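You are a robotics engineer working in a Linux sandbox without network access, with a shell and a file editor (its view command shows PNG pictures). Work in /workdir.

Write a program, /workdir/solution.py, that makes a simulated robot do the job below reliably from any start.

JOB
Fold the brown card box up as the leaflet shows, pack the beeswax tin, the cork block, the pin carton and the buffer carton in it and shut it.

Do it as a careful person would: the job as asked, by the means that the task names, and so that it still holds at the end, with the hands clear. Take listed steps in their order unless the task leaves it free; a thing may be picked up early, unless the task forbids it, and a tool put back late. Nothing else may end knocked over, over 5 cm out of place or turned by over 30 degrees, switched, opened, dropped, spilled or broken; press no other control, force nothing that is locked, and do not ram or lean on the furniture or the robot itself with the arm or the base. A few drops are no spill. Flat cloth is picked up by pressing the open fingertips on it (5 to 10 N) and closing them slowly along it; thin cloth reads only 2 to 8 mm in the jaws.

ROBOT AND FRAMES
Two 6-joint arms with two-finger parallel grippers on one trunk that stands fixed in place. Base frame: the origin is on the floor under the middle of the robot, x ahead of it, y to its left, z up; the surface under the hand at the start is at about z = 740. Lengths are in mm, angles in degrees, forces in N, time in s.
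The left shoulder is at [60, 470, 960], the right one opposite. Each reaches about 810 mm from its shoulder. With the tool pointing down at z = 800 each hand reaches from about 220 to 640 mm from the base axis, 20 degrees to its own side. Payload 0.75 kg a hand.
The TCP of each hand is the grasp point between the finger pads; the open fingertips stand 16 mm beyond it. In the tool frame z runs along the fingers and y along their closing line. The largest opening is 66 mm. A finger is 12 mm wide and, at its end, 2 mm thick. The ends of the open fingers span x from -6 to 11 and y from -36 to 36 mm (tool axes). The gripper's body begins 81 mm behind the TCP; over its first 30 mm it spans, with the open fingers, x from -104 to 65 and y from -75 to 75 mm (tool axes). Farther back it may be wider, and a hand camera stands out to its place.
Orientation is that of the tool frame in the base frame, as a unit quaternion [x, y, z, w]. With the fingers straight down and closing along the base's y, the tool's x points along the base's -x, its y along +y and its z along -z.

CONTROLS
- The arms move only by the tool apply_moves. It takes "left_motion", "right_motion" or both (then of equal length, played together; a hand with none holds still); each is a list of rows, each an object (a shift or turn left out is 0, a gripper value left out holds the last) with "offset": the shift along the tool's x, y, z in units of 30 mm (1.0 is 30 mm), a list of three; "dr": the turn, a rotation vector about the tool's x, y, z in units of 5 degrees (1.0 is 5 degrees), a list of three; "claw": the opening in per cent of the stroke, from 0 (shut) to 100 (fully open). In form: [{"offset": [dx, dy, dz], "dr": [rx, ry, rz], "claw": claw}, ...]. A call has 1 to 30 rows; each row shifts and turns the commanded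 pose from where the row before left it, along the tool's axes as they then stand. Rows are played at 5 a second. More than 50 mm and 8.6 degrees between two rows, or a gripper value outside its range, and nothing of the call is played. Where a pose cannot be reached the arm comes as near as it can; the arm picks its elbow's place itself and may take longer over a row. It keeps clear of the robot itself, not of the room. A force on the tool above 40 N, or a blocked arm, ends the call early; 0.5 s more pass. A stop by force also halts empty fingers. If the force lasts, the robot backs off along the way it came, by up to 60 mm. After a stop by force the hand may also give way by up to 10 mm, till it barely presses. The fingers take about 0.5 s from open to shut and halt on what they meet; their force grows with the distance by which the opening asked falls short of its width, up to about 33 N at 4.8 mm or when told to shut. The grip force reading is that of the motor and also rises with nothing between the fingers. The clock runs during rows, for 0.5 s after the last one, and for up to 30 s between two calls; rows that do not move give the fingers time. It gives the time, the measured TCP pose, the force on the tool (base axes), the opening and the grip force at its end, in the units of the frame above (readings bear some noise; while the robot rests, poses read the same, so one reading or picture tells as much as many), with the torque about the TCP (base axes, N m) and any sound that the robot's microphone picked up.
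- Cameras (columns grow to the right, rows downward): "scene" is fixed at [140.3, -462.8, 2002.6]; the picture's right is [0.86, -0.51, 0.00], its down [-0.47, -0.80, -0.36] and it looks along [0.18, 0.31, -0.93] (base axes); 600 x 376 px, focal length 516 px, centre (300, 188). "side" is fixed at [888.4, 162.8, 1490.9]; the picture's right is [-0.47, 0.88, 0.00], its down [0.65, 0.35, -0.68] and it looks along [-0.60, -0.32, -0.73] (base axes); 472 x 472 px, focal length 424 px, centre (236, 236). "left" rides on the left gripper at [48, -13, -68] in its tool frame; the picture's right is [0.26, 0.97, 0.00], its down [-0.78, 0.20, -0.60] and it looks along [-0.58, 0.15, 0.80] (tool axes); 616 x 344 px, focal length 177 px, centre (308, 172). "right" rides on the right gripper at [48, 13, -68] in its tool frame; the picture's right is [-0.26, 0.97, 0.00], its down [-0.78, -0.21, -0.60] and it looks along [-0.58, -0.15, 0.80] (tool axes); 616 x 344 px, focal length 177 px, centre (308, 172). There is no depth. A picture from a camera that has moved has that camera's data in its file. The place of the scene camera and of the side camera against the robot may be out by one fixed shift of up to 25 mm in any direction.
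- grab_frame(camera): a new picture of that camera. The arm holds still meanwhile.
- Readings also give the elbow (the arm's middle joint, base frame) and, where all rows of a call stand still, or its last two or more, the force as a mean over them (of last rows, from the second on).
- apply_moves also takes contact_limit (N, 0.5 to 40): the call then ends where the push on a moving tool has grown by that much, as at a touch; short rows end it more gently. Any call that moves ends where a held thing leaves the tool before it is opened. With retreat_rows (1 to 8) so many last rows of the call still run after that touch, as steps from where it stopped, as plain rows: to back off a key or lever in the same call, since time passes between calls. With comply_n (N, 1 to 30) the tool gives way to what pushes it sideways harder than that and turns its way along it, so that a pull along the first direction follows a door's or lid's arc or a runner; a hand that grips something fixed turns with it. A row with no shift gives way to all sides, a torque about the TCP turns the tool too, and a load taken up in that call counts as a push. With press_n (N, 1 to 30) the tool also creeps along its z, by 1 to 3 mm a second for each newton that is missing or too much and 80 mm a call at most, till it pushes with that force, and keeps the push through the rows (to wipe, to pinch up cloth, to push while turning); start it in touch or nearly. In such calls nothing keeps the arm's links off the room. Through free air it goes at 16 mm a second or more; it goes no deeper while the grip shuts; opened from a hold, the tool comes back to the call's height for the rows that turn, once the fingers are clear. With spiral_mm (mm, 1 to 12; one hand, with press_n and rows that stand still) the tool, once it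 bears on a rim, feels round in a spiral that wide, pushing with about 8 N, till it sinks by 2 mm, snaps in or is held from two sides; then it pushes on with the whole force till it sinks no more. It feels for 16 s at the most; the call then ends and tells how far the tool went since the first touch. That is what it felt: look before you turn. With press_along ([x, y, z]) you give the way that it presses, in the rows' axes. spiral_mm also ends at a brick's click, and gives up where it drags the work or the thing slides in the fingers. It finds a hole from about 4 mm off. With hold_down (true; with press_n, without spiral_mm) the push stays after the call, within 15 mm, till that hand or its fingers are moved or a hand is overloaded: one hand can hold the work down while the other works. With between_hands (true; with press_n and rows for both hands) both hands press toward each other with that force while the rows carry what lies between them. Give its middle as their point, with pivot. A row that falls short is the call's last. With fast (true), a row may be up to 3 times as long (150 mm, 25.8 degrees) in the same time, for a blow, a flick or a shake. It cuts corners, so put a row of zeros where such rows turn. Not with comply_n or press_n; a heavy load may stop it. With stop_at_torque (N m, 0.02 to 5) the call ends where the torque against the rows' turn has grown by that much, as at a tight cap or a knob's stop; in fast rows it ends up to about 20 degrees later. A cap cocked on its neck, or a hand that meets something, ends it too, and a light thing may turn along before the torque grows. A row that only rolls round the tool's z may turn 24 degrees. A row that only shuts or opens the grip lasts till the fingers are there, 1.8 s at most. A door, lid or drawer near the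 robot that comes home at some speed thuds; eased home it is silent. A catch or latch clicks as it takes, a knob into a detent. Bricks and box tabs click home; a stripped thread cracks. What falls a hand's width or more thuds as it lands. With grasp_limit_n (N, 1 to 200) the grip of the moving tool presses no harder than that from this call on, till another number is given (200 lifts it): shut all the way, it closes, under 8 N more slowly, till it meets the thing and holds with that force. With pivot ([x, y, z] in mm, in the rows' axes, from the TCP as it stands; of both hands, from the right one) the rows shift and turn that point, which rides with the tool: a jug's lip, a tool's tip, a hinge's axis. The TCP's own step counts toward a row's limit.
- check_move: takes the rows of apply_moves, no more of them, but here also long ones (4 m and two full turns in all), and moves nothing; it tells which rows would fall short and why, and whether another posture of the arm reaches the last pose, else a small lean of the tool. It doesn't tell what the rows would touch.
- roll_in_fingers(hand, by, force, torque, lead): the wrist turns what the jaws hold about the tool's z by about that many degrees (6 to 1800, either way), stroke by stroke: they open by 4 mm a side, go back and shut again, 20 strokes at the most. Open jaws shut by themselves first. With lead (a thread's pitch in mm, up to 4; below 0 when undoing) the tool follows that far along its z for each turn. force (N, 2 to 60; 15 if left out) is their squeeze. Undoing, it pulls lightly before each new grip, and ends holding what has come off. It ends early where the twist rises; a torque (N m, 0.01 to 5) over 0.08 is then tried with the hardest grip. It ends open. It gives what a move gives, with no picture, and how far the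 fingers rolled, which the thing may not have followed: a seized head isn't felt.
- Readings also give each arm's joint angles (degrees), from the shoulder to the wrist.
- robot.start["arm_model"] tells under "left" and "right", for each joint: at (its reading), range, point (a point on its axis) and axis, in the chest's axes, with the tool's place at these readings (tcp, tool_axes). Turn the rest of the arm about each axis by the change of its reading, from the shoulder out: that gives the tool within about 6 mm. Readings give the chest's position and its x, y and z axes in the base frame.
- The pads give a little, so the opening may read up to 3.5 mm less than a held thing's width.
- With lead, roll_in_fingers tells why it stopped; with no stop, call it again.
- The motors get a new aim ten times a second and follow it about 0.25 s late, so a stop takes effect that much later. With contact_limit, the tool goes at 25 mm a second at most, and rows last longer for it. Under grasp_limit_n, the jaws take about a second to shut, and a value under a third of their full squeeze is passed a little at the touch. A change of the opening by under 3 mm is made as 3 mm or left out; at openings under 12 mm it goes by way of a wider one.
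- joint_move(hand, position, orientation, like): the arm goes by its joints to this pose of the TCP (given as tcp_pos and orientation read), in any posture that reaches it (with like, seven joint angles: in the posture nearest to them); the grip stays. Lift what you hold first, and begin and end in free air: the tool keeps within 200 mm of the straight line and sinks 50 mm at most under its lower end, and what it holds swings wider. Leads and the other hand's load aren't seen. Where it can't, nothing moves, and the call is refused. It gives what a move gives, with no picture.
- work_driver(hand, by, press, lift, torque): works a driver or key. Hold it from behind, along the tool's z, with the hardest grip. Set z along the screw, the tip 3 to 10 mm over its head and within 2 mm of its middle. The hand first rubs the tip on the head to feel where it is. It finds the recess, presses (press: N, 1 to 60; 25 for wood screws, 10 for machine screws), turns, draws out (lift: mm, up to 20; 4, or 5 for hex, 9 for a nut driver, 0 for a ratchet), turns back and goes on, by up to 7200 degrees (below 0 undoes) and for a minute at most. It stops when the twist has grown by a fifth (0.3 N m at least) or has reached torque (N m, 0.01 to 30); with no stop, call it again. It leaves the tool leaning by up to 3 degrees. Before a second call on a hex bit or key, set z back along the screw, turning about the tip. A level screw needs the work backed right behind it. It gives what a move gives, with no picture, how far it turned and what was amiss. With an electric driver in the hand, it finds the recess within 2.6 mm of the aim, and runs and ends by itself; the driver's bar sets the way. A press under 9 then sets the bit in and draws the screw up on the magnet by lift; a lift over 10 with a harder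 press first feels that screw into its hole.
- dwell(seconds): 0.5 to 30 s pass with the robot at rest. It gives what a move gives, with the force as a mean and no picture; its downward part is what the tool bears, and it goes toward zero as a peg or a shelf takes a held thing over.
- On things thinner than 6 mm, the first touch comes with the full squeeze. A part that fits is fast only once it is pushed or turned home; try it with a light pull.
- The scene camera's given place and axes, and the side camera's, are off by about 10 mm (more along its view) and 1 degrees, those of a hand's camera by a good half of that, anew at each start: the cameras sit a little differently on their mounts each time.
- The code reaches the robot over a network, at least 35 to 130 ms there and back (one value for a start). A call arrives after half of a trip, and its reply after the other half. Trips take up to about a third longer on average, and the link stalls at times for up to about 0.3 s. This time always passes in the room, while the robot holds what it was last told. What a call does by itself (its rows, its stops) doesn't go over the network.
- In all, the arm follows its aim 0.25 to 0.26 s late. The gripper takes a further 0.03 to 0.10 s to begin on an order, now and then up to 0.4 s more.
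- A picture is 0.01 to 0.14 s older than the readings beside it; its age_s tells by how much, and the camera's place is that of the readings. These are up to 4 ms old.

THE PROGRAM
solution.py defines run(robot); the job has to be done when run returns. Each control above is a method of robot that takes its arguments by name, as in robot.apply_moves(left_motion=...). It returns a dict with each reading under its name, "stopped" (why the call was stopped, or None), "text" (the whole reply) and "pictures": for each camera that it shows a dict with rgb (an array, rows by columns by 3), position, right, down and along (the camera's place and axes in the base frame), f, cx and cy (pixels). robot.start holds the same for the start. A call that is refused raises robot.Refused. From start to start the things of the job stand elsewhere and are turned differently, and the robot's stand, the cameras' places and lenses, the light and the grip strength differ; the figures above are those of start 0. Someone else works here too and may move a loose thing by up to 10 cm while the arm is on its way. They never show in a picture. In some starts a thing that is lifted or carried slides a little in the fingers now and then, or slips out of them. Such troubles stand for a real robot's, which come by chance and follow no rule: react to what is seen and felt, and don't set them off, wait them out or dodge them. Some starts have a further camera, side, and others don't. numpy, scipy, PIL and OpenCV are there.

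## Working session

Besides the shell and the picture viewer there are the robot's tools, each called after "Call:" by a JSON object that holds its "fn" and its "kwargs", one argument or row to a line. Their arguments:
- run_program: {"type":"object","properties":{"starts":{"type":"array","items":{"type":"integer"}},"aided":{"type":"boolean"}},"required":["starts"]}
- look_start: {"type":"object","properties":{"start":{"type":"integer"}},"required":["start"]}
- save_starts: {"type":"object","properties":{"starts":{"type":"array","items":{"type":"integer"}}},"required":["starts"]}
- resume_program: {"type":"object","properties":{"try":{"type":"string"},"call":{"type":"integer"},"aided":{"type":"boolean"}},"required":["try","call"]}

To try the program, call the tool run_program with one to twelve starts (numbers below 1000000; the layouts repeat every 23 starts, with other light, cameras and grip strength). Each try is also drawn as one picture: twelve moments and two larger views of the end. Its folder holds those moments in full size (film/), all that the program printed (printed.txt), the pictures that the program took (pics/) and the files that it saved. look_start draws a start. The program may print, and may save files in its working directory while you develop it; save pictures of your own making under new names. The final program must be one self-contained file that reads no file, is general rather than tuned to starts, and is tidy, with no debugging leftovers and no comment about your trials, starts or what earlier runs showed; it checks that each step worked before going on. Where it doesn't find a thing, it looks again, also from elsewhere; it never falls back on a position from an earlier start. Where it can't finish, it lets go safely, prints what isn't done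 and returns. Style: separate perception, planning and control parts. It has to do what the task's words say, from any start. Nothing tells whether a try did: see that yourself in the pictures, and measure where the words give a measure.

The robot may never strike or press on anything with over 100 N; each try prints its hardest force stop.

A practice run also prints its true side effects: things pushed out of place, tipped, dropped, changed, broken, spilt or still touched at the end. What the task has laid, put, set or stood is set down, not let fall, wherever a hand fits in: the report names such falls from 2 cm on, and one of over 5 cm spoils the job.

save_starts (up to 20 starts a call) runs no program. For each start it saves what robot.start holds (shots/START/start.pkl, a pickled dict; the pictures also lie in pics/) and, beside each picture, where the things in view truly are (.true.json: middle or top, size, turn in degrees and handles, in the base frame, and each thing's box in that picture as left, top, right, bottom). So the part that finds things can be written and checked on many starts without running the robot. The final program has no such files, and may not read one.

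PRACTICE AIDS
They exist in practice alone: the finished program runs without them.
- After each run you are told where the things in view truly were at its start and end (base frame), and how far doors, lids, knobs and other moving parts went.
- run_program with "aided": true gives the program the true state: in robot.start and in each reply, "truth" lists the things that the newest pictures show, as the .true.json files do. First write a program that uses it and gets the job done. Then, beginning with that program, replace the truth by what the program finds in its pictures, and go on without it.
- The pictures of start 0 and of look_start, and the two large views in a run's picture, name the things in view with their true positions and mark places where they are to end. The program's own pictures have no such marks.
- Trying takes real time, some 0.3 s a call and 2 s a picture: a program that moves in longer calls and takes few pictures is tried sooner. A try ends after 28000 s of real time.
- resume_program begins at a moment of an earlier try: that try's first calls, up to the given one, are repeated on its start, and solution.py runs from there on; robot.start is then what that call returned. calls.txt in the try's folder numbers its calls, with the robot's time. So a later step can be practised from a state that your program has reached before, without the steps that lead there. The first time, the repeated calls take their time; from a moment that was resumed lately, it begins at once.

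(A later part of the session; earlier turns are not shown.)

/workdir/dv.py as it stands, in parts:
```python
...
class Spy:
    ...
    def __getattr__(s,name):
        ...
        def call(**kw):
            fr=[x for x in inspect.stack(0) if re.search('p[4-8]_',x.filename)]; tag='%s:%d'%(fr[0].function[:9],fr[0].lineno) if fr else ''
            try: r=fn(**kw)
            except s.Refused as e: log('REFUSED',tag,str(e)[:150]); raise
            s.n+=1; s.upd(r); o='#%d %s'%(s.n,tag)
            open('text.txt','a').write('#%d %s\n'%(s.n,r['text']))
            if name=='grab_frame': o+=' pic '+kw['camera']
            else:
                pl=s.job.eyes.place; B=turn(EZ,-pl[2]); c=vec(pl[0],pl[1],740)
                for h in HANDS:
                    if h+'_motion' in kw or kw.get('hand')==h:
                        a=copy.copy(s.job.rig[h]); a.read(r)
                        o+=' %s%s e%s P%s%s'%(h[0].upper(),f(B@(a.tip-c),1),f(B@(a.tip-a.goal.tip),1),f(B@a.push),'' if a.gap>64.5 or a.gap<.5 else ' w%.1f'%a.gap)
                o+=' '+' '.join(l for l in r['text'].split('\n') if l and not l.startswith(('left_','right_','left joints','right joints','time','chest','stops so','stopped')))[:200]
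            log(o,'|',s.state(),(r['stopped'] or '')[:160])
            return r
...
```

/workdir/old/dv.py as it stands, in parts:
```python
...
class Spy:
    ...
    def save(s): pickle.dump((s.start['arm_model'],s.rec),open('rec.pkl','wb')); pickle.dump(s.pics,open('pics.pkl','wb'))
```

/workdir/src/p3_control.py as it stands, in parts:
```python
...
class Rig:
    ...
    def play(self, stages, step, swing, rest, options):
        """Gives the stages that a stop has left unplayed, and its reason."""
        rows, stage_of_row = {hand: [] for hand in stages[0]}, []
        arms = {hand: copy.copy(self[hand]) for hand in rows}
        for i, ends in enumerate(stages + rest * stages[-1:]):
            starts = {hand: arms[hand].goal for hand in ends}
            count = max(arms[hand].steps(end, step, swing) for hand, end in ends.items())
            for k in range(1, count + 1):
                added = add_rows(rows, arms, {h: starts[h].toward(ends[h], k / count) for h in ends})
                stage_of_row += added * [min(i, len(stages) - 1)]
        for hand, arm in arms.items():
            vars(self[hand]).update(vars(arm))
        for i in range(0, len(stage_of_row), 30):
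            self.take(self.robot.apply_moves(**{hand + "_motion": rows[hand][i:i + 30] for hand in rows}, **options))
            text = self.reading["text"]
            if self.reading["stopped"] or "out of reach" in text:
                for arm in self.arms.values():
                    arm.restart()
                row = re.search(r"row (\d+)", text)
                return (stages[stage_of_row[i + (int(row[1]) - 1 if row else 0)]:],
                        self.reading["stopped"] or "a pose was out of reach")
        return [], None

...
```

```bash
cd /workdir && sed -n '392,421p' runs/089_start45/calls.txt | tr '\n' ';' | sed 's/apply_moves/am/g; s/grab_frame/gf/g'; ls runs/089_start45/pics | tail -32 | tr '\n' ' '; cat src/p2_see.py | sed -n 150,581p
```

```text
392 1081.8 s am;393 1081.9 s gf;394 1083.2 s am;395 1085.4 s am;396 1085.5 s gf;397 1085.6 s gf;398 1089.9 s am;399 1090.0 s gf;400 1095.9 s am;401 1096.0 s gf;402 1097.6 s am;403 1097.6 s gf;404 1099.4 s am;405 1099.5 s gf;406 1101.9 s am;407 1104.3 s am;408 1106.4 s am;409 1110.6 s am;410 1111.4 s am;411 1111.4 s gf;412 1114.0 s am;413 1115.5 s am;414 1117.1 s am;415 1117.1 s gf;416 1118.5 s am;417 1119.7 s am;418 1119.8 s gf;419 1119.9 s gf;420 1126.0 s am;421 1126.0 s gf;443_right.json 443_right.png 445_right.json 445_right.png 447_right.json 447_right.png 449_right.json 449_right.png 455_right.json 455_right.png 459_right.json 459_right.png 462_left.json 462_left.png 463_right.json 463_right.png 465_left.json 465_left.png 466_right.json 466_right.png 477_left.json 477_left.png 478_right.json 478_right.png 490_left.json 490_left.png 491_right.json 491_right.png 505_left.json 505_left.png 506_right.json 506_right.png 
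@dataclass
class Edges:
    """Pieces of the edges of a model, and how the unknowns move them."""
    points: np.ndarray
    along: np.ndarray
    kinds: np.ndarray
    weights: np.ndarray
    parts: np.ndarray
    motion: np.ndarray = None   # by piece, axis and unknown

    @classmethod
    def of_lines(cls, lines, view):
        """Cut lines (start, end, kind, weight, part) into pieces."""
        starts, ends, kinds, weights, parts = map(np.array, zip(*lines))
        distance = np.linalg.norm((starts + ends) / 2 - view.position, axis=1)
        length = np.minimum(PIECE * distance / view.f, 25)
        counts = (np.linalg.norm(ends - starts, axis=1) / length).astype(int) + 1
        line = np.repeat(np.arange(len(lines)), counts)
        along = ((ends - starts) / counts[:, None])[line]
        steps = np.concatenate([np.arange(count) + 0.5 for count in counts])
        return cls(starts[line] + steps[:, None] * along, along, kinds[line], weights[line], parts[line])

    def take(self, chosen):
        return Edges(*(values[chosen] for values in vars(self).values()))


def swing(points, pivot, axis):
    """Motion of points for each degree of a turn."""
    return np.radians(np.cross(axis, points - pivot))


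def slides(points, pivot):
    """Motion of points with a thing's x, y and heading."""
    return [np.tile(EX, (len(points), 1)), np.tile(EY, (len(points), 1)), swing(points, pivot, EZ)]


def inside(outline, points):
    """Which points lie in a convex outline."""
    sides = np.roll(outline, -1, 0) - outline
    offsets = points[:, None, :2] - outline
    turns = sides[:, 0] * offsets[..., 1] - sides[:, 1] * offsets[..., 0]
    return (turns > 0).all(1) | (turns < 0).all(1)


def unhidden(edges, frames, view):
    """Which pieces no panel of the box hides."""
    seen = np.ones(len(edges.points), bool)
    for name, (rot, shift) in frames.items():
        local, eye = (edges.points - shift) @ rot, (view.position - shift) @ rot
        height, eye_height = local[:, 2] - CARD / 2, eye[2] - CARD / 2
        behind = (height * np.sign(eye_height) < -1.2) & (edges.parts != name)
        share = (height / (height - eye_height + 1e-9))[behind, None]
        seen[behind] &= ~inside(PANELS[name].outline, local[behind] + share * (eye - local[behind]))
    seen[0] |= not seen.any()
    return seen


def box_edges(box, view):
    """Visible edges of the box, moved by its x, y and heading and by each crease."""
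    frames = box.frames()
    eyes = {name: (view.position - shift) @ rot for name, (rot, shift) in frames.items()}
    lines = []

    def add(name, start, end, kind=STEP, weight=1.0):
        rot, shift = frames[name]
        lines.append((rot @ start + shift, rot @ end + shift, kind, weight, name))

    for name, start, end, outward in CUTS:
        sight = eyes[name] - np.append((start + end) / 2, 0)
        face = CARD * view.f * (sight[:2] @ outward) / (sight @ sight)      # pixels that the cut is wide
        if face > 0.8 and abs(outward[1]) > 0.6:
            add(name, np.append(start, CARD / 2), np.append(end, CARD / 2), FLUTES, min(face, 2.5))
        for z, in_view in ((CARD, eyes[name][2] > CARD), (0, eyes[name][2] < 0)):
            if in_view or face > 0:
                add(name, np.append(start, z), np.append(end, z))
    for name, (start, end) in CREASES.items():
        panel, angle = PANELS[name], box.angles[name]
        corner = CARD / 2 * (EZ + np.tan(np.radians(min(angle, 110) / 2)) * panel.out)
        side = 1 if min(eyes[name][2], eyes[panel.parent][2]) > CARD else -0.7
        add(name, start + side * corner, end + side * corner, BAND if angle < 15 else STEP)
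    edges = Edges.of_lines(lines, view)
    motion = slides(edges.points, box.origin)
    for name in CREASES:
        (rot, shift), panel = frames[name], PANELS[name]
        carried = np.isin(edges.parts, beyond(name)) - float(box.root in beyond(name))
        motion.append(carried[:, None] * swing(edges.points, rot @ panel.hinge + shift, rot @ panel.axis))
    return replace(edges, motion=np.stack(motion, -1)).take(unhidden(edges, frames, view))


def item_edges(name, place, box, view):
    """Visible edges of an item, moved by its x, y, heading and the height of its top."""
    item, rot, top = ITEMS[name], turn(EZ, place[2]), place[[0, 1, 3]]
    lines = []
    for outline in (item.outline, item.label):
        corners = np.insert(outline, 2, 0, axis=1) @ rot.T + top if outline is not None else []
        for start, end in zip(corners, np.roll(corners, -1, 0)):
            if outline is item.label or not item.round:
                lines.append((start, end, STEP, 1.0, name))
            if outline is item.outline and (view.position - start) @ np.cross(end - start, EZ) > 0:
                lines.append((start - ITEM_HEIGHT * EZ, end - ITEM_HEIGHT * EZ, STEP, 1.0, name))
    edges = Edges.of_lines(lines, view)
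    motion = slides(edges.points, top) + [np.tile(EZ, (len(edges.points), 1))]
    return replace(edges, motion=np.stack(motion, -1)).take(unhidden(edges, box.frames(), view))


def smooth(profiles, sigma, order=0):
    return gaussian_filter1d(profiles, sigma, axis=1, order=order, mode="nearest")


def step_strength(light, tint, warmth):
    """How much of a sharp edge there is along each profile (0 to 1)."""
    trust = np.clip(np.exp(light) / 130, 0, 1)
    slope = np.sqrt(np.gradient(light, axis=1) ** 2 + (6 * trust * smooth(tint, 1.3, 1)) ** 2
                    + (0.7 * trust * smooth(warmth, 0.8, 1)) ** 2)
    around = smooth(slope, 4)
    peak = np.maximum(slope - 0.85 * around, 0)
    return peak / (peak + 0.008 + 0.35 * around)


def band_strength(light, tint, widths):
    """How much of a soft dark band of a given width there is along each profile."""
    depth = np.zeros_like(light)
    sigmas = vec(1.2, 2.0, 3.2)
    nearest = np.abs(np.log(sigmas / widths[:, None])).argmin(1)
    for i, sigma in enumerate(sigmas):
        level = smooth((light - 1.5 * tint)[nearest == i], 0.6 * sigma)
        away = int(2.2 * sigma + 0.5)
        sides = np.roll(level, away, 1) - level, np.roll(level, -away, 1) - level
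        depth[nearest == i] = np.maximum(np.minimum(*sides) + 0.3 * np.maximum(*sides), 0)
    return depth ** 2 / (depth ** 2 + 0.045 ** 2)


def flute_strength(strips):
    """How much of a narrow dashed line there is across each strip of lightness."""
    ripple = np.abs(np.diff(strips, axis=1)).mean(1)
    peak = np.maximum(ripple - smooth(ripple, 4), 0)
    return peak ** 2 / (peak ** 2 + 0.035 ** 2)


def crowding(pixels, normals, length, fluted):
    """How many pieces like it lie on each piece in the picture, itself included."""
    offsets = pixels[None] - pixels[:, None]
    across = np.einsum("nka,na->nk", offsets, normals)
    along = np.sqrt(np.maximum((offsets ** 2).sum(2) - across ** 2, 0))
    overlap = np.exp(-across ** 2 / 3) * np.clip(1 - 2 * along / (length + length.T), 0, 1)
    return (overlap * (np.abs(normals @ normals.T) > 0.95) * (fluted == fluted[:, None])).sum(1).clip(1)


def profiles(view, edges, reach):
    """For each piece in view: part, weight, motion across itself, and what lies across it."""
    pixels = view.project(edges.points)
    chosen = ((pixels > -reach / 2) & (pixels < view.size + reach / 2)).all(1)
    chosen &= view.local(edges.points)[:, 2] > 25
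    chosen[0] = True
    edges, pixels = edges.take(chosen), pixels[chosen]
    local = view.local(edges.points)
    piece = view.project(edges.points + edges.along / 2) - view.project(edges.points - edges.along / 2)
    length = np.linalg.norm(piece, axis=1, keepdims=True) + 1e-9
    normals = piece[:, ::-1] * [1, -1] / length
    moved = view.pixels(local + 0.01 * edges.motion.transpose(2, 0, 1) @ view.axes)
    flow = 100 * np.einsum("kna,na->nk", moved - pixels, normals)

    stretch = np.linspace(-0.44, 0.44, 9)[:, None] * (piece / length * np.clip(length, 7, 2 * PIECE))[:, None]
    across = np.arange(-reach - 8, reach + 9)[:, None] * normals[:, None]
    grid = (pixels[:, None, None] + stretch[:, :, None] + across[:, None]).astype(np.float32)
    strips = cv2.remap(view.planes, grid.reshape(-1, grid.shape[2], 2), None, cv2.INTER_LINEAR)
    strips = strips.reshape(*grid.shape[:3], 4)
    light, tint, warmth, free = np.moveaxis(strips.mean(1), -1, 0)
    bands = band_strength(light, tint, 1.5 * view.f / np.maximum(local[:, 2], 25))
    strength = np.choose(edges.kinds[:, None], [step_strength(light, tint, warmth), bands, flute_strength(strips[..., 0])])
    seen = smooth(free, 1.0) > 0.99
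    weights = edges.weights * np.minimum(length[:, 0] / PIECE, 1.3) / crowding(pixels, normals, length, edges.kinds == FLUTES)
    return edges.parts, weights, flow, (strength * seen)[:, 8:-8], seen[:, 8:-8]


class Match:
    """The edges of a model laid over pictures, with what these show across each piece."""

    def __init__(self, scenes, reach):
        self.scenes, self.reach = scenes, reach
        self.parts, self.weights, self.flow, self.strength, self.seen = map(
            np.concatenate, zip(*(profiles(view, edges, reach) for view, edges in scenes)))
        self.gain = (maximum_filter1d(self.strength, 2, axis=1) - NEUTRAL) * self.seen

    def read(self, table, offsets):
        columns = np.clip(offsets + self.reach + 0.5, 0, 2 * self.reach).astype(np.int32)
        return table.ravel()[columns + np.arange(len(table)) * table.shape[1]]

    def pull(self, sigma):
        """For each place on a profile: where the edge near it lies, and how sure that is."""
        peaks = self.strength ** 3
        mass = smooth(peaks, sigma) + 1e-9
        places = smooth(peaks * np.arange(-self.reach, self.reach + 1), sigma) / mass
        return places, mass / (mass + 0.06 / sigma)

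    def search(self, start, sigmas, tries, rng):
        """Values of the unknowns, in units of their doubt, that fit best; the best first."""
        _, spans, ways = np.linalg.svd(self.flow * np.sqrt(self.weights)[:, None], full_matrices=False)
        ways = ways[:max(3, np.count_nonzero(spans > 1))].T
        flow, prior = self.flow @ ways, start @ ways
        pairs = (flow[:, :, None] * flow[:, None]).reshape(len(flow), -1)
        steps = 1.2 * rng.standard_normal((tries, len(prior))) - prior
        steps[0] = 0
        for sigma in sigmas:
            places, certainty = self.pull(sigma)
            for _ in range(3):
                offsets = steps @ flow.T
                weights = self.read(certainty, offsets) * self.weights / (sigma ** 2 + 1)
                known = (weights @ pairs).reshape(-1, len(prior), len(prior)) + np.eye(len(prior))
                wanted = (weights * self.read(places, offsets)) @ flow - prior
                steps = np.linalg.solve(known, wanted[..., None])[..., 0]
            worth = self.read(self.gain, steps @ flow.T) @ self.weights - 0.5 * ((steps + prior) ** 2).sum(1)
            steps = steps[np.argsort(-worth)[:max(len(steps) // 2, 1)]]
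        best = steps[:1]
        for step in steps:
            if len(best) < 4 and np.abs((best - step) @ flow.T).max(1).min() > 5:
                best = np.vstack([best, step])
        return (best + prior) @ ways.T

    def worth(self):
        return self.gain[:, self.reach] @ self.weights

    def known(self):
        """Information that the pictures give about the unknowns."""
        weights = self.pull(1.0)[1][:, self.reach] * self.weights / 4
        return self.flow.T @ (self.flow * weights[:, None])

    def support(self, parts=None):
        """Mean edge strength on some parts, and the number of their pieces in view."""
        weights = self.weights * self.seen[:, self.reach]
        if parts is not None:
            weights = weights * np.isin(self.parts, parts)
        return weights @ self.gain[:, self.reach] / (weights.sum() + 1e-6) + NEUTRAL, weights.sum()


# ----------------------------------------------------------------------------
# Perception: one estimate of the cameras, the arms' true angles and the things
# ----------------------------------------------------------------------------

JOINT_DOUBT = vec(1.0, 0.6, 0.6, 2.5, 1.8, 2.5)
HAND_MOUNT_DOUBT = vec(4, 4, 8, 0.5, 0.5, 0.5)
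SCENE_MOUNT_DOUBT = vec(15, 15, 25, 1, 1, 1)
SLACK_DOUBT = vec(0.9, 0.9, 0.9, 0.3, 0.3, 0.3)     # of a hand's pose, anew in each picture
FINGER_CORNER = vec(7.6, 33.8, 0.3)                 # of an open finger, from between the tips


class Belief:
    """Named groups of unknowns: their expected values, and the covariance of all."""

    def __init__(self, sizes, root):
        ends = np.cumsum(list(sizes.values()))
        self.slots = {name: np.arange(end - size, end) for (name, size), end in zip(sizes.items(), ends)}
        self.mean, self.cov, self.root = np.zeros(ends[-1]), 1e-4 * np.eye(ends[-1]), root

    def __getitem__(self, name):
        return self.mean[self.slots[name]]

    def shifted(self, step=0.0):
        other = copy.copy(self)
        other.mean, other.cov = self.mean + step, self.cov.copy()
        return other

    def set(self, name, mean, doubt):
        slots = self.slots[name]
        self.cov[slots] = self.cov[:, slots] = 0
        self.mean[slots], self.cov[slots, slots] = mean, np.square(doubt)

    def having(self, name, mean, doubt):
        other = self.shifted()
        other.set(name, mean, doubt)
        return other

    def loosen(self, name, doubt):
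        self.cov[self.slots[name], self.slots[name]] += np.square(doubt)

    def slopes(self, function):
        """Change of function(belief) with each unknown."""
        steps = 1e-3 * np.eye(len(self.mean))
        return 1e3 * (np.array([function(self.shifted(step)) for step in steps]) - function(self)).T

    def measure(self, function, seen, doubt):
        """Take in a measured value of function(belief), unless it is far from the expected one."""
        slopes, miss = self.slopes(function), seen - function(self)
        inverse = np.linalg.inv(slopes @ self.cov @ slopes.T + doubt ** 2 * np.eye(len(miss)))
        if miss @ inverse @ miss < 25:
            gain = self.cov @ slopes.T @ inverse
            self.mean, self.cov = self.mean + gain @ miss, self.cov - gain @ slopes @ self.cov

    @property
    def latched(self):
        return self["wall top"][0] + self["inner wall"][0] > 160

    @property
    def box(self):
        x, y, heading = self["box"]
        return Box(vec(x, y, TABLE), heading, {name: self[name][0] for name in CREASES}, self.root)


def first_belief():
    cameras = {"scene mount": SCENE_MOUNT_DOUBT}
    for hand in HANDS:
        cameras.update({hand + " joints": JOINT_DOUBT, hand + " mount": HAND_MOUNT_DOUBT,
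                        hand + " slack": SLACK_DOUBT})
    belief = Belief({**dict.fromkeys(cameras, 6), "box": 3, **dict.fromkeys(CREASES, 1),
                     **dict.fromkeys(ITEMS, 4)}, "base")
    for name, doubt in cameras.items():
        belief.set(name, 0, doubt)
    return belief


class Shot:
    """A picture, with the joint angles at which a hand's camera took it."""

    def __init__(self, camera, picture, chain=None, q=None):
        self.camera, self.given, self.chain, self.q = camera, View(picture), chain, q
        self.read = chain.forward(q) if chain else None
        self.slopes = None

    def mounted(self, belief):
        view, mount = self.given, belief[self.camera + " mount"]
        return view.moved(view.axes @ mount[:3], spin(view.axes @ np.radians(mount[3:])), view.position)

    def view(self, belief):
        """The picture with the camera where it is believed to have been."""
        if not self.chain:
            return self.mounted(belief)
        tip, rot, _ = self.chain.forward(self.q + np.radians(belief[self.camera + " joints"]))
        slack = belief[self.camera + " slack"]
        return self.mounted(belief).moved(tip - self.read[0] + slack[:3],
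                                          spin(np.radians(slack[3:])) @ rot @ self.read[1].T, self.read[0])

    def scene(self, belief, things):
        """The view, and the edges of the things with their motion against it for all unknowns."""
        view, box, found = self.view(belief), belief.box, []
        if self.slopes is None:
            self.slopes = belief.slopes(
                lambda b: (lambda v: np.r_[v.position, rotvec_of(v.axes @ view.axes.T)])(self.view(b)))
        for thing in things:
            edges = box_edges(box, view) if thing == "box" else item_edges(thing, belief[thing], box, view)
            names = ["box", *CREASES] if thing == "box" else [thing]
            motion = -self.slopes[:3] - np.cross(self.slopes[3:].T, (edges.points - view.position)[:, None]).swapaxes(1, 2)
            motion[..., np.concatenate([belief.slots[name] for name in names])] = edges.motion
            found.append(vars(replace(edges, motion=motion)).values())
        return view, Edges(*map(np.concatenate, zip(*found)))

    def finger_corners(self, belief):
        tip, rot, _ = self.read
        corners = FINGER_CORNER * [(1, -SIGN[self.camera], 1), (1, SIGN[self.camera], 1)]
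        return self.mounted(belief).project(tip + corners @ rot.T).ravel()

    def find_finger_corners(self, belief):
        ways = np.array([(1, -1), (-0.2, -1)]) * [SIGN[self.camera], 1]
        expected = self.finger_corners(belief).reshape(2, 2)
        return np.concatenate([finger_corner(self.given.rgb, near, way) for near, way in zip(expected, ways)])


@dataclass
class Fit:
    belief: Belief
    worth: float
    match: Match


def fit_edges(prior, shots, things, tries=400, reach=60):
    """The belief that is left when the edges of the things are fitted to the shots."""
    prior, rng = prior.shifted(), np.random.default_rng(0)
    for hand in HANDS:
        prior.set(hand + " slack", 0, SLACK_DOUBT)
    root = np.linalg.cholesky(prior.cov + 1e-6 * np.eye(len(prior.mean)))

    def match_at(units, reach):
        scenes = [shot.scene(prior.shifted(root @ units), things) for shot in shots]
        return Match([(view, replace(edges, motion=edges.motion @ root)) for view, edges in scenes], reach)

    fits, none = [], np.zeros(len(root))
    for units in match_at(none, reach).search(none, (7, 4.5, 3, 2, 1.2), tries, rng):
        for near, sigmas in ((16, (3, 2, 1.2)), (8, (1.5, 1.0))):
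            units = match_at(units, near).search(units, sigmas, 1, rng)[0]
        match = match_at(units, 4)
        fits.append(Fit(prior.shifted(root @ units), match.worth() - 0.5 * units @ units, match))
    best = max(fits, key=lambda fit: fit.worth)
    best.belief.cov = root @ np.linalg.solve(best.match.known() + np.eye(len(root)), root.T)
    return best


def best_fit(priors, shots, things, **options):
    return max((fit_edges(prior, shots, things, **options) for prior in priors), key=lambda fit: fit.worth)


def places_by_edges(belief, shots, thing, centre, half, steps):
    """Likely places and headings of a thing in some range, by its edges alone; the best first."""
    ranked, rng, slots = [], np.random.default_rng(0), belief.slots[thing][:3]
    for place in itertools.product(*(c + s * np.arange(-(h // s), h // s + 1) for c, h, s in zip(centre, half, steps))):
        guess = belief.shifted()
        guess.mean[slots] = place
        root = np.eye(len(guess.mean))[:, slots] * steps / 2

        def match_at(units, reach):
            scenes = [shot.scene(guess.shifted(root @ units), [thing]) for shot in shots]
            return Match([(view, replace(edges, motion=edges.motion @ root)) for view, edges in scenes], reach)

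        units = match_at(np.zeros(3), 30).search(np.zeros(3), (4, 2.5, 1.5), 60, rng)[0]
        ranked.append((match_at(units, 4).worth(), place + units * steps / 2))
    return [place for _, place in sorted(ranked, key=lambda entry: -entry[0])[:6]]


def find_box(belief, shots, centre, half):
    """Look for the box, folded as believed, anywhere in a range of x, y and heading."""
    places = places_by_edges(belief, shots, "box", centre, half, vec(50, 50, 12))
    return best_fit([belief.having("box", place, (6, 6, 2)) for place in places], shots, ["box"], tries=100)


def find_item(belief, shot, name, centre, half):
    """Look for an item in a range of x and y. Gives None if nothing is like it."""
    item, view = ITEMS[name], shot.view(belief)
    on_board, low_down = TABLE + ITEM_HEIGHT + vec(BOARD, CARD / 2)

    def fitted(places, top, doubt):
        doubts = doubt + 1, doubt + 1, 0.1 if item.round else 6, doubt
        fits = [fit_edges(belief.having(name, [*place, top], doubts), [shot], [name], tries=100, reach=24) for place in places]
        fits = [fit for fit in fits if fit.match.support()[0] > GOOD_ITEM_FIT and fit.match.support()[1] > 4]
        return max(fits, key=lambda fit: fit.worth, default=None)

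    fit = fitted(item_guesses(view, item, centre, half, on_board - 2)[:1], on_board - 2, 5)
    if not fit and item.colour == "brown" and max(half) < 100:      # off its board it is coloured like all round it
        lying = belief.having(name, (0, 0, 0, low_down), 1)
        fit = fitted(places_by_edges(lying, [shot], name, (*centre, 0), (*half, 75), vec(24, 24, 25)), low_down, 5)
    if fit and fit.belief[name][3] < on_board + 3:
        *place, top = fit.belief[name]
        fit = fitted([place], on_board if top > low_down + 1 else low_down, 2) or fit
    return fit
```

```bash
cd /workdir && python3 - <<'E'
from PIL import Image
ims=[Image.open(f'runs/089_start45/pics/{n}_right.png') for n in (445,447,449,455,459,463)]
w,h=ims[0].size
o=Image.new('RGB',(2*w,3*h))
for i,im in enumerate(ims): o.paste(im,((i%2)*w,(i//2)*h))
o.save('v/a.png')
E
```

```text
(no output)
```

View /workdir/v/a.png

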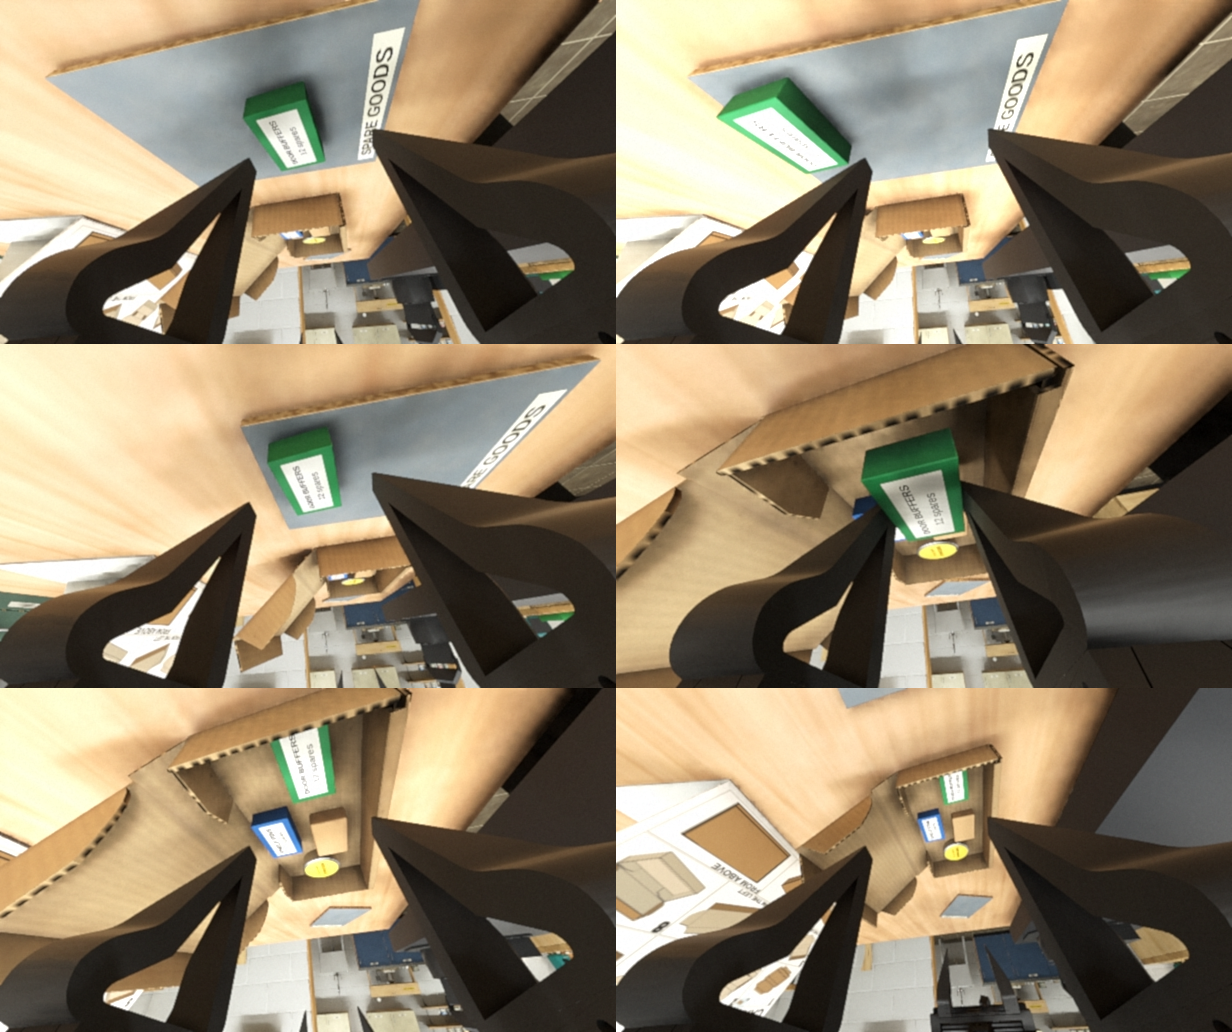

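```bash
cd /workdir && cat runs/089_start45/pics/455_right.json; echo; sed -n 1,149p src/p2_see.py; cat vf.py | head -40
```

```text
{"position": [321.2, -154.6, 843.8], "right": [-0.9871, 0.1559, 0.0372], "down": [0.1185, 0.5539, 0.8241], "along": [0.1079, 0.8178, -0.5652], "f": 177.4, "cx": 308.0, "cy": 172.0, "age_s": 0.091}
from p1_model import *

# ----------------------------------------------------------------------------
# Perception: pictures
# ----------------------------------------------------------------------------

NEUTRAL = 0.25      # edge strength that speaks neither for nor against a fit
GOOD_FIT, GOOD_ITEM_FIT = 0.45, 0.48
PIECE = 14.0        # pixels of an edge that are judged together
STEP, BAND, FLUTES = range(3)   # how an edge shows: sharp, as a crease in flat card, or as a cut across the flutes


def blur(image, sigma):
    return cv2.GaussianBlur(image, (0, 0), sigma)


def disc(radius):
    return cv2.getStructuringElement(cv2.MORPH_ELLIPSE, (2 * radius + 1, 2 * radius + 1))


def large_parts(mask, least):
    _, labels, stats, _ = cv2.connectedComponentsWithStats(mask.astype(np.uint8))
    return (stats[labels, cv2.CC_STAT_AREA] >= least) & (labels > 0)


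class View:
    """A picture and the camera that took it."""

    def __init__(self, picture):
        self.rgb = np.asarray(picture["rgb"])
        self.position = np.array(picture["position"], float)
        axes = np.array([picture[key] for key in ("right", "down", "along")])
        self.axes = Rotation.from_matrix(axes.T).as_matrix()
        self.f = picture["f"]
        self.centre = vec(picture["cx"], picture["cy"]) - 0.5
        self.size = np.array(self.rgb.shape[1::-1])
        self.planes = colour_planes(self.rgb)

    def moved(self, shift, rot, pivot):
        """The same picture from a camera that is turned about a pivot and shifted."""
        view = copy.copy(self)
        view.position = pivot + shift + rot @ (self.position - pivot)
        view.axes = rot @ self.axes
        return view

    def local(self, points):
        return (points - self.position) @ self.axes

    def pixels(self, local):
        return self.centre + self.f * local[..., :2] / np.maximum(local[..., 2:], 5)

    def project(self, points):
        return self.pixels(self.local(points))

    def from_above(self, centre, half, z, cell):
        """Points of a level rectangle, their colours, and where those show no robot."""
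        xs, ys = (np.arange(c - h, c + h, cell) for c, h in zip(centre, half))
        points = np.stack(np.meshgrid(xs, ys, [z]), -1)[:, :, 0]
        pixels = self.project(points).astype(np.float32)
        colours = cv2.remap(self.rgb, pixels, None, cv2.INTER_LINEAR).astype(np.float32)
        return points, colours, cv2.remap(self.planes[..., 3], pixels, None, cv2.INTER_LINEAR) > 0.5


def robot_mask(rgb):
    """The black and grey parts of the robot."""
    smooth = blur(rgb.astype(np.float32), 1.0)
    value = smooth.max(2) / np.percentile(smooth[..., 0], 90)
    grey = smooth[..., 2] > 0.78 * smooth[..., 0]
    dark = ((value < 0.24) | (grey & (value < 0.46))).astype(np.uint8)
    core = cv2.morphologyEx(dark, cv2.MORPH_OPEN, disc(3))
    robot = large_parts(core, 900).astype(np.uint8)
    for _ in range(4):
        robot = cv2.dilate(robot, disc(2)) & dark
    return cv2.dilate(robot, disc(2)) > 0


def colour_planes(rgb):
    """Lightness, a tint that is lower on card than on wood, warmth, and what is not robot."""
    red, green, blue = cv2.split(np.log(blur(rgb.astype(np.float32), 0.5) + 10))
    free = ~robot_mask(rgb)
    return np.dstack([(red + green + blue) / 3, red - 1.7 * green + 0.7 * blue, red - blue,
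                      free.astype(np.float32)])


def finger_corner(rgb, near, toward):
    """The pixel of a dark fingertip that lies farthest in a direction."""
    u, v = np.round(near).astype(int) - 30
    patch = cv2.resize(rgb[v:v + 60, u:u + 60, 0], None, fx=4, fy=4, interpolation=cv2.INTER_CUBIC)
    dark = patch <= np.percentile(patch, [5, 70]).mean()
    _, labels, stats, _ = cv2.connectedComponentsWithStats(dark.astype(np.uint8))
    pixels = np.argwhere(labels == 1 + stats[1:, cv2.CC_STAT_AREA].argmax())[:, ::-1]
    return (pixels[(pixels @ toward).argmax()] + 0.5) / 4 - 0.5 + [u, v]


def colour_masks(colours):
    """Where a picture of the table shows each colour, after the wood's usual one."""
    red, green, blue = cv2.split(np.log(blur(colours, 0.7) + 10))
    warmth, greenness = red - blue, green - red
    wooden = (warmth > 0.15) & (red > 4.4)
    wood = np.median(warmth[wooden]) if wooden.any() else 0.5
    masks = {"yellow": (green - 0.65 * red - 0.35 * blue > 0.1) & (warmth > 0.25) & (greenness < 0.15),
             "blue": (warmth < -0.35) & (blue - green > 0.1),
             "green": (greenness > 0.22) & (green - blue > 0.08)}
    masks["brown"] = (warmth > 0.55 * wood) & ~masks["yellow"]
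    masks["white"] = (warmth < 0.5 * wood) & (green > np.percentile(green, 80) - 0.12)
    return masks


def obstacles(view):
    """Points on the rims of what stands on the table besides the card."""
    points, colours, free = view.from_above((470, -50), (270, 400), TABLE + BOARD / 2, 3.0)
    other = (~colour_masks(colours)["brown"] & free).astype(np.uint8)
    other = large_parts(cv2.morphologyEx(other, cv2.MORPH_OPEN, disc(2)), 250).astype(np.uint8)
    return points[other > cv2.erode(other, disc(1))]


def item_guesses(view, item, centre, half, top):
    """Likely places and headings of an item, by its colour and shape; the best first."""
    cell = 2.0
    points, colours, free = view.from_above(centre, half, top, cell)
    masks = colour_masks(colours)
    coloured = (masks[item.colour] & free).astype(np.float32)
    around = np.where(free, coloured, 0.5 * (item.colour == "brown")).astype(np.float32)
    filling = (masks["white"] & free).astype(np.float32)
    grid = cell * np.stack(np.meshgrid(*2 * [np.arange(-25, 26)]), -1).reshape(-1, 2)
    headings, scores = np.arange(0, 10 if item.round else 180, 10), []

    def share(mask, region):
        return cv2.filter2D(mask, -1, (region / region.sum()).reshape(51, 51), borderType=cv2.BORDER_REPLICATE)

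    for heading in headings:
        local = grid @ turn(EZ, heading)[:2, :2]
        top, near, far = (inside(item.outline + m * np.sign(item.outline) * (0.7 if item.round else 1), local)
                          for m in (0, 6, 13))
        if item.colour in ("blue", "green"):
            label = inside(item.label, local)
            score = 0.8 * share(coloured, top & ~label) + 0.2 * share(filling, label)
        else:
            score = share(coloured, top)
        scores.append(score - share(around, far & ~near))
    best, heading = np.max(scores, 0), headings[np.argmax(scores, 0)]
    peaks = np.argwhere((best == cv2.dilate(best, disc(10))) & (best > 0.25))
    peaks = sorted(map(tuple, peaks), key=lambda p: -best[p])[:3]
    return [vec(*points[p][:2], heading[p]) for p in peaks]


# ----------------------------------------------------------------------------
# Perception: fitting the edges of a model to pictures
# ----------------------------------------------------------------------------
# vf.py RUN callnumber_of_fit [scale] [things]: draw the fit accepted at that call on the last pictures
from pv import *
S,F=load(sys.argv[1]); ims=[]; sc=float(sys.argv[3]) if len(sys.argv)>3 else 1
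for n in map(int,sys.argv[2].split(',')):
    b=[b for k,b in F if k<=n][-1]; ns=[k for k in (n-1,n) if k in S]; shots=[sh(S[k]) for k in ns]
    things=['box']+[k for k in ITEMS if b[k][3]>0]
    m=matchof(b,shots,things); ims+=draw(m,'#%d'%n,sc)
    print(n,' '.join('%s %.2f/%.0f;'%(p,*m.support([p])) for p in sorted(set(m.parts))))
mont(ims,2)
```

```bash
cd /workdir && cat pv.py; cat dry.py; awk '/^== 19/,/^== 20/' runs/090_start45/log.txt | cut -c1-200
```

```text
"""offline perception helpers"""
import sys,glob,pickle,time
sys.path.insert(0,'/workdir/src')
from p2_see import *
np.set_printoptions(precision=1,suppress=True,linewidth=200)
TN={n:'brown card box '+n.replace(' wing',' lid wing').replace('flap','lid flap') for n in CREASES}
def truebox(T):
    b=T['brown card box']; ang={n:T.get(TN[n],{}).get('now',0.) for n in CREASES}
    if b['tilt']>20:
        t=T['brown card box back wall']; y=-unit(vec(*t['axis'][:2],0)); x=np.cross(y,EZ)
        return Box(vec(*t['pivot'][:2],740)-61.5*x,np.degrees(np.arctan2(x[1],x[0])),ang,'lid')
    return Box(vec(*b['centre'][:2],740),b['yaw']+90,ang)
def tippose(p):
    h=p['cam']; R=Rotation.from_quat(p['reading'][h+'_orientation']).as_matrix(); return np.array(p['reading'][h+'_tcp_pos'])+16*R[:,2],R
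def draw(match,txt='',sc=1):
    ims=[]
    for view,edges in match.scenes:
        im=cv2.resize(view.rgb[...,::-1],None,fx=sc,fy=sc,interpolation=cv2.INTER_CUBIC)
        px=view.project(edges.points); ch=((px>-2)&(px<view.size+2)).all(1)&(view.local(edges.points)[:,2]>25); ch[0]=True
        _,_,_,st,seen=profiles(view,edges,4); e=edges.take(ch)
        for p,a,s,ok,c in zip(e.points,e.along,st[:,3:5].max(1),seen[:,4],e.kinds):
            if ok: cv2.line(im,*[tuple(int(x) for x in (view.project(p+k*a*.25)+.5)*sc*16-8) for k in(1,-1)],[(255,0,0),(0,130,0),(255,255,0)][c] if s>0.4 else (0,0,255) if c<2 else (255,0,255),1,cv2.LINE_AA,4)
        cv2.putText(im,txt,(3,14),0,0.45,(0,0,0),3); cv2.putText(im,txt,(3,14),0,0.45,(255,255,255),1); ims.append(im)
    return ims
_m=pickle.load(open('/workdir/shots/0/start.pkl','rb'))
CH={h:Chain(_m['arm_model'][h],np.array(_m['chest position'])) for h in HANDS}
def mkshot(p):
    h=p['cam']
    if h not in HANDS: return Shot(h,p['pic'])
    tip,R=tippose(p); return Shot(h,p['pic'],CH[h],CH[h].inverse(tip,R,np.radians(np.array(p['reading'][h+'_joint angles'])[JOINTS]))[0])
def mont(ims,cols,name='v/a.png'):
    h=max(i.shape[0] for i in ims); w=max(i.shape[1] for i in ims)
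    ims=[cv2.copyMakeBorder(i,0,h-i.shape[0],0,w-i.shape[1],0) for i in ims]
    while len(ims)%cols: ims.append(np.zeros_like(ims[0]))
    cv2.imwrite(name,np.vstack([np.hstack(ims[i:i+cols]) for i in range(0,len(ims),cols)]))
import json
def shot(s):
    S=pickle.load(open('shots/%d/start.pkl'%s,'rb')); T={}
    for f in glob.glob('shots/%d/pics/*.true.json'%s):
        j=json.load(open(f)); j=j if isinstance(j,list) else j.get('things',j)
        for t in j: T[t['name']]=t
    return S,T
def load(run):
    shots,fits=pickle.load(open(glob.glob('/workdir/runs/%s*/shots.pkl'%run)[0],'rb'))
    return {s['n']:s for s in shots},fits
def sh(s): return Shot(s['cam'],s['pic'],CH.get(s['cam']),s['q'])
def matchof(b,shots,things,reach=4): return Match([s.scene(b,things) for s in shots],reach)
"""dry run: reach, joint jumps, clearances"""
import os,sys,pickle,inspect,traceback,collections
sys.path.insert(0,'/workdir/src')
from p8_job import *
import p3_control
from col import grip,pdist
S=pickle.load(open('/workdir/shots/0/start.pkl','rb'))
def stack():
    f=sys._getframe(1); o=[]
    while f: o.append(FI(f.f_code.co_filename,f.f_lineno,f.f_code.co_name)); f=f.f_back
    return o
FI=collections.namedtuple('FI','filename lineno function')
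class Fake:
    start=S; Refused=KeyError
    def __getattr__(s,n): return lambda **k:{'stopped':None,'text':''}
G={}
def cloud(g):
    k=int(g.gap//8)
    if k not in G: G[k]=np.vstack([p[::5] for p in grip(min(k*8+4,66)).values()])
    return G[k]@g.rot.T+g.tip
def dry(site,first=1,items=None,verbose=False):
    job=Job(Fake()); rig=job.rig; eyes=job.eyes; res=collections.OrderedDict(); cur={}
    def take(r):
        rig.reading=r
        for a in rig.arms.values(): a.q=a.aim.copy(); a.tip,a.rot=a.goal.tip,a.goal.rot; a.gap=max(a.goal.gap,getattr(job,'fakegap',2))
    rig.take=take
    def note(k,v,f=min):
        fr=[x for x in stack() if re.search('p[4-8]_',x.filename)]
        d=res.setdefault(cur['n'],{})
        if k not in d or f(v,d[k][0])==v: d[k]=(v,fr[0].lineno if len(fr)<3 else '%d<%d'%(fr[0].lineno,fr[1].lineno))
    add=p3_control.add_rows
    def add2(rows,arms,goals):
        q0={h:arms[h].aim.copy() for h in goals}; n=add(rows,arms,goals)
        C={h:cloud(arms[h].goal if h in arms else rig[h].goal) for h in HANDS}
        d=cKDTree(C['left']).query(C['right'],distance_upper_bound=30)[0].min()
        if d<15: note('hands',round(d))
        free=any(x.function=='travel' for x in stack())
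        for h in goals:
            a=arms[h]; j=np.degrees(abs(a.aim-q0[h]).max())
            if j>14: note('jump',round(j),max)
            lim=np.degrees(np.minimum(a.aim-a.chain.limits[:,0],a.chain.limits[:,1]-a.aim))
            if lim.min()<6: note('lim%s%d'%(h[0],lim.argmin()),round(lim.min()))
            if np.degrees(a.aim[2])>0 and 0: pass
            w=np.linalg.norm(a.goal.tip-216*a.goal.rot[:,2]-vec(60,SIGN[h]*470,960)); note('el'+h[0],round(w),max)
            p=C[h]; dx=p[:,0]-180; dz=np.maximum(786-p[:,2],p[:,2]-850); d=np.where((dx<0)&(dz<0),np.maximum(dx,dz),np.hypot(np.maximum(dx,0),np.maximum(dz,0))).min()
            if d<15: note('plat',round(d))
            if not free:
                pb=p[(p-a.goal.tip)@a.goal.rot[:,2]<-80]
                for k,(R,t) in eyes.belief.box.frames().items():
                    if k in('lid','flap','left wing','right wing') and cur['n'][:2]>='12' and cur['n'][1]!=' ':
                        d=pdist((pb-t)@R,PANELS[k].outline).min()
                        if d<12: note('body:'+k,round(d))
            if free and p[:,2].min()<960:
                for k,(R,t) in eyes.belief.box.frames().items():
                    d=pdist((p-t)@R,PANELS[k].outline).min()
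                    if d<10: note('box:'+k,round(d))
        return n
    p3_control.add_rows=add2
    def survey(troubled=False):
        if troubled: raise Failed('troubled')
        eyes.belief=eyes.expecting(eyes.outlook[0][0],eyes.outlook[2]); eyes.expect(); eyes.hover()
    eyes.glance=lambda *a,**k:None; eyes.hand_shots=lambda:[]
    import p4_plan,types; p4_plan.fit_edges=lambda b,*a,**k:types.SimpleNamespace(belief=b,match=types.SimpleNamespace(support=lambda *a:(1,100)))
    eyes.survey=survey; eyes.belief.set('box',site,1); job.site=vec(*site); job.room=Room(np.zeros((1,3))); eyes.park(); 
    if hasattr(sys.modules[__name__],'setup'): setup(job,items)
    try:
        for i,step in enumerate(job.steps()):
            cur['n']='%d %s'%(i,step.name)
            if i==0: eyes.hover()
            if i<1: continue
            if i<int(os.environ.get('FROM',0)):
                m=rig.move; rig.move=lambda *a,**k:None; g=Arm.glide; Arm.glide=lambda s,*x,**k:list(x); th=job.folder.take_hold; job.folder.take_hold=lambda *a,**k:None
                with suppress(Failed): step.action()
                del rig.move,job.folder.take_hold; Arm.glide=g; eyes.belief=eyes.expecting(eyes.outlook[0][0],eyes.outlook[2]); eyes.expect(); continue
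            try:
                if step.x: job.bring_to(step.x,step.leeway); eyes.belief.set('box',(step.x+float(sys.argv[3]),*site[1:]),1)
                step.action(); survey()
            except Failed as e: res.setdefault(cur['n'],{})['FAIL']=(str(e),[x.lineno for x in traceback.extract_tb(e.__traceback__) if re.search('p[5-8]_',x.filename)]); eyes.hover()
    finally: p3_control.add_rows=add
    for n,d in res.items():
        d={k:v for k,v in d.items() if not k.startswith('el') or v[0]>int(sys.argv[1])}
        if d: print('  ',n,' '.join('%s=%s@%s'%(k,*v) for k,v in d.items()))
IT=[dict(zip(ITEMS,v)) for v in ([(581,278,-77),(500,260,-69),(507,-416,18),(539,-493,29)],[(459,142,-103),(301,225,-79),(487,-202,35),(290,-409,-38)])]
def setup(job,items):
    e=job.eyes; it=IT[int(os.environ.get('IT',0))]
    def spot(name,*a): e.belief.set(name,[*it[name],767],1); e.seen.add(name); job.fakegap=ITEMS[name].width; return True
    def confirm(name,place,**k): e.belief.set(name,place,1); job.fakegap=2 if place[3]<765 else job.fakegap; return True
    e.spot=spot; e.confirm=confirm
if __name__=='__main__':
    _p=Lookout.park
    def park(self):
        for h in HANDS:
            a=self.rig[h]; a.goal=Goal(vec(260,SIGN[h]*680,1000),turn(EZ,SIGN[h]*35)@tool(0,0,EY),66); a.aim=a.joints_for(a.goal,a.chain.rest); a.command=a.tcp_at(a.aim)
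    Lookout.park=park
    for site in eval(sys.argv[2]): print(site); dry(site)
== 19 pack the buffer carton @ 395 t=1080 real=793 
#396 locate:228 R(-17.5,-264.5,220.7) e(-0.4,0.3,0.7) P(-4,-3,-1)  |  
#397 spot:210 pic right |  
  fit 5 0.76 10 base (345,-25,0) off(-0.1,-1.1,-0.5)  buffer 0.76/10 (-1.8,-1.3,-0.7,-0.0)
#398 close_in:76 R(-44.3,-249.8,44.6) e(0.8,-0.0,-0.5) P(0,-1,-2)  |  
#399 spot:210 pic right |  
  fit 10 0.78 20 base (345,-25,0) off(-0.1,-1.1,-0.5)  buffer 0.78/20 (-2.6,0.3,-0.2,-0.7)
#400 pick_up:88 R(-45.3,-236.9,14.2) e(1.3,0.4,-0.1) P(2,2,-2)  |  
#401 take_hold:55 R(-42.5,-235.8,14.4) e(4.0,1.4,0.1) P(1,0,-1) w34.6  | buffer=307,-264,759/y-85/t1 
#402 carry:98 R(-46.3,-236.4,51.6) e(0.2,0.8,0.6) P(0,0,3) w34.6  | buffer=303,-265,796/y-84 
#403 carry:98 R(-10.4,-59.2,50.7) e(-0.4,-0.2,-0.3) P(2,2,-1) w34.6  | buffer=335,-87,795/y-89 
#404 carry:98 R(-10.6,-58.8,40.9) e(-0.6,0.2,-0.1) P(0,-1,-1) w34.6  | buffer=335,-87,786/y-89 
#405 confirm:238 pic right |  
  fit 66 0.56 216 base (345,-25,0) off(-0.3,-1.2,-0.6)  buffer 0.68/11 (0.1,1.3,0.2,-2.1)
#406 carry:98 R(-11.6,-59.8,7.4) e(-1.4,-0.6,-1.6) P(0,2,-5) w34.6  | buffer=334,-88,752/y-89 
#407 let_go:65 R(-10.9,-58.8,39.3) e(-0.7,0.4,0.3) P(-1,0,3) w41.8  | box=344,-24,0 beeswax=346,40,752/y90 cork=329,-19,752/y88 pin=380,-33,752/y-90 buffer=332,-88,752/y-90 
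#408 put_in:132 R(-10.0,-58.7,79.8) e(0.2,0.6,0.8) P(-1,0,3)  |  
#409 confirm:238 pic right |  
  fit 92 0.61 256 base (344,-26,-0) off(0.2,-1.6,-0.4)  buffer 0.77/27 (0.2,-0.6,-0.3,-0.1)
#410 lift:33 R(-8.3,-57.3,121.5) e(0.5,1.6,1.5) P(0,-1,4)  |  
#411 hover:106 L(18.6,140.2,172.6) e(-0.5,0.1,-2.4) P(-3,2,-0) R(23.0,-139.0,174.9) e(2.1,0.9,-0.1) P(-2,-3,1)  |  
#412 hand_shot:113 pic left |  
#413 hand_shot:113 pic right |  
  FIT 124 0.69 283 base (343,-26,-0) off(-0.6,-1.7,-0.4) LBE=89(+1) RBE=85(+0) BW=42(+1) FLAP=61(-1) LW=98(-1) RW=99(+1) 
== 20 shut the lid @ 413 t=1110 real=817 
```

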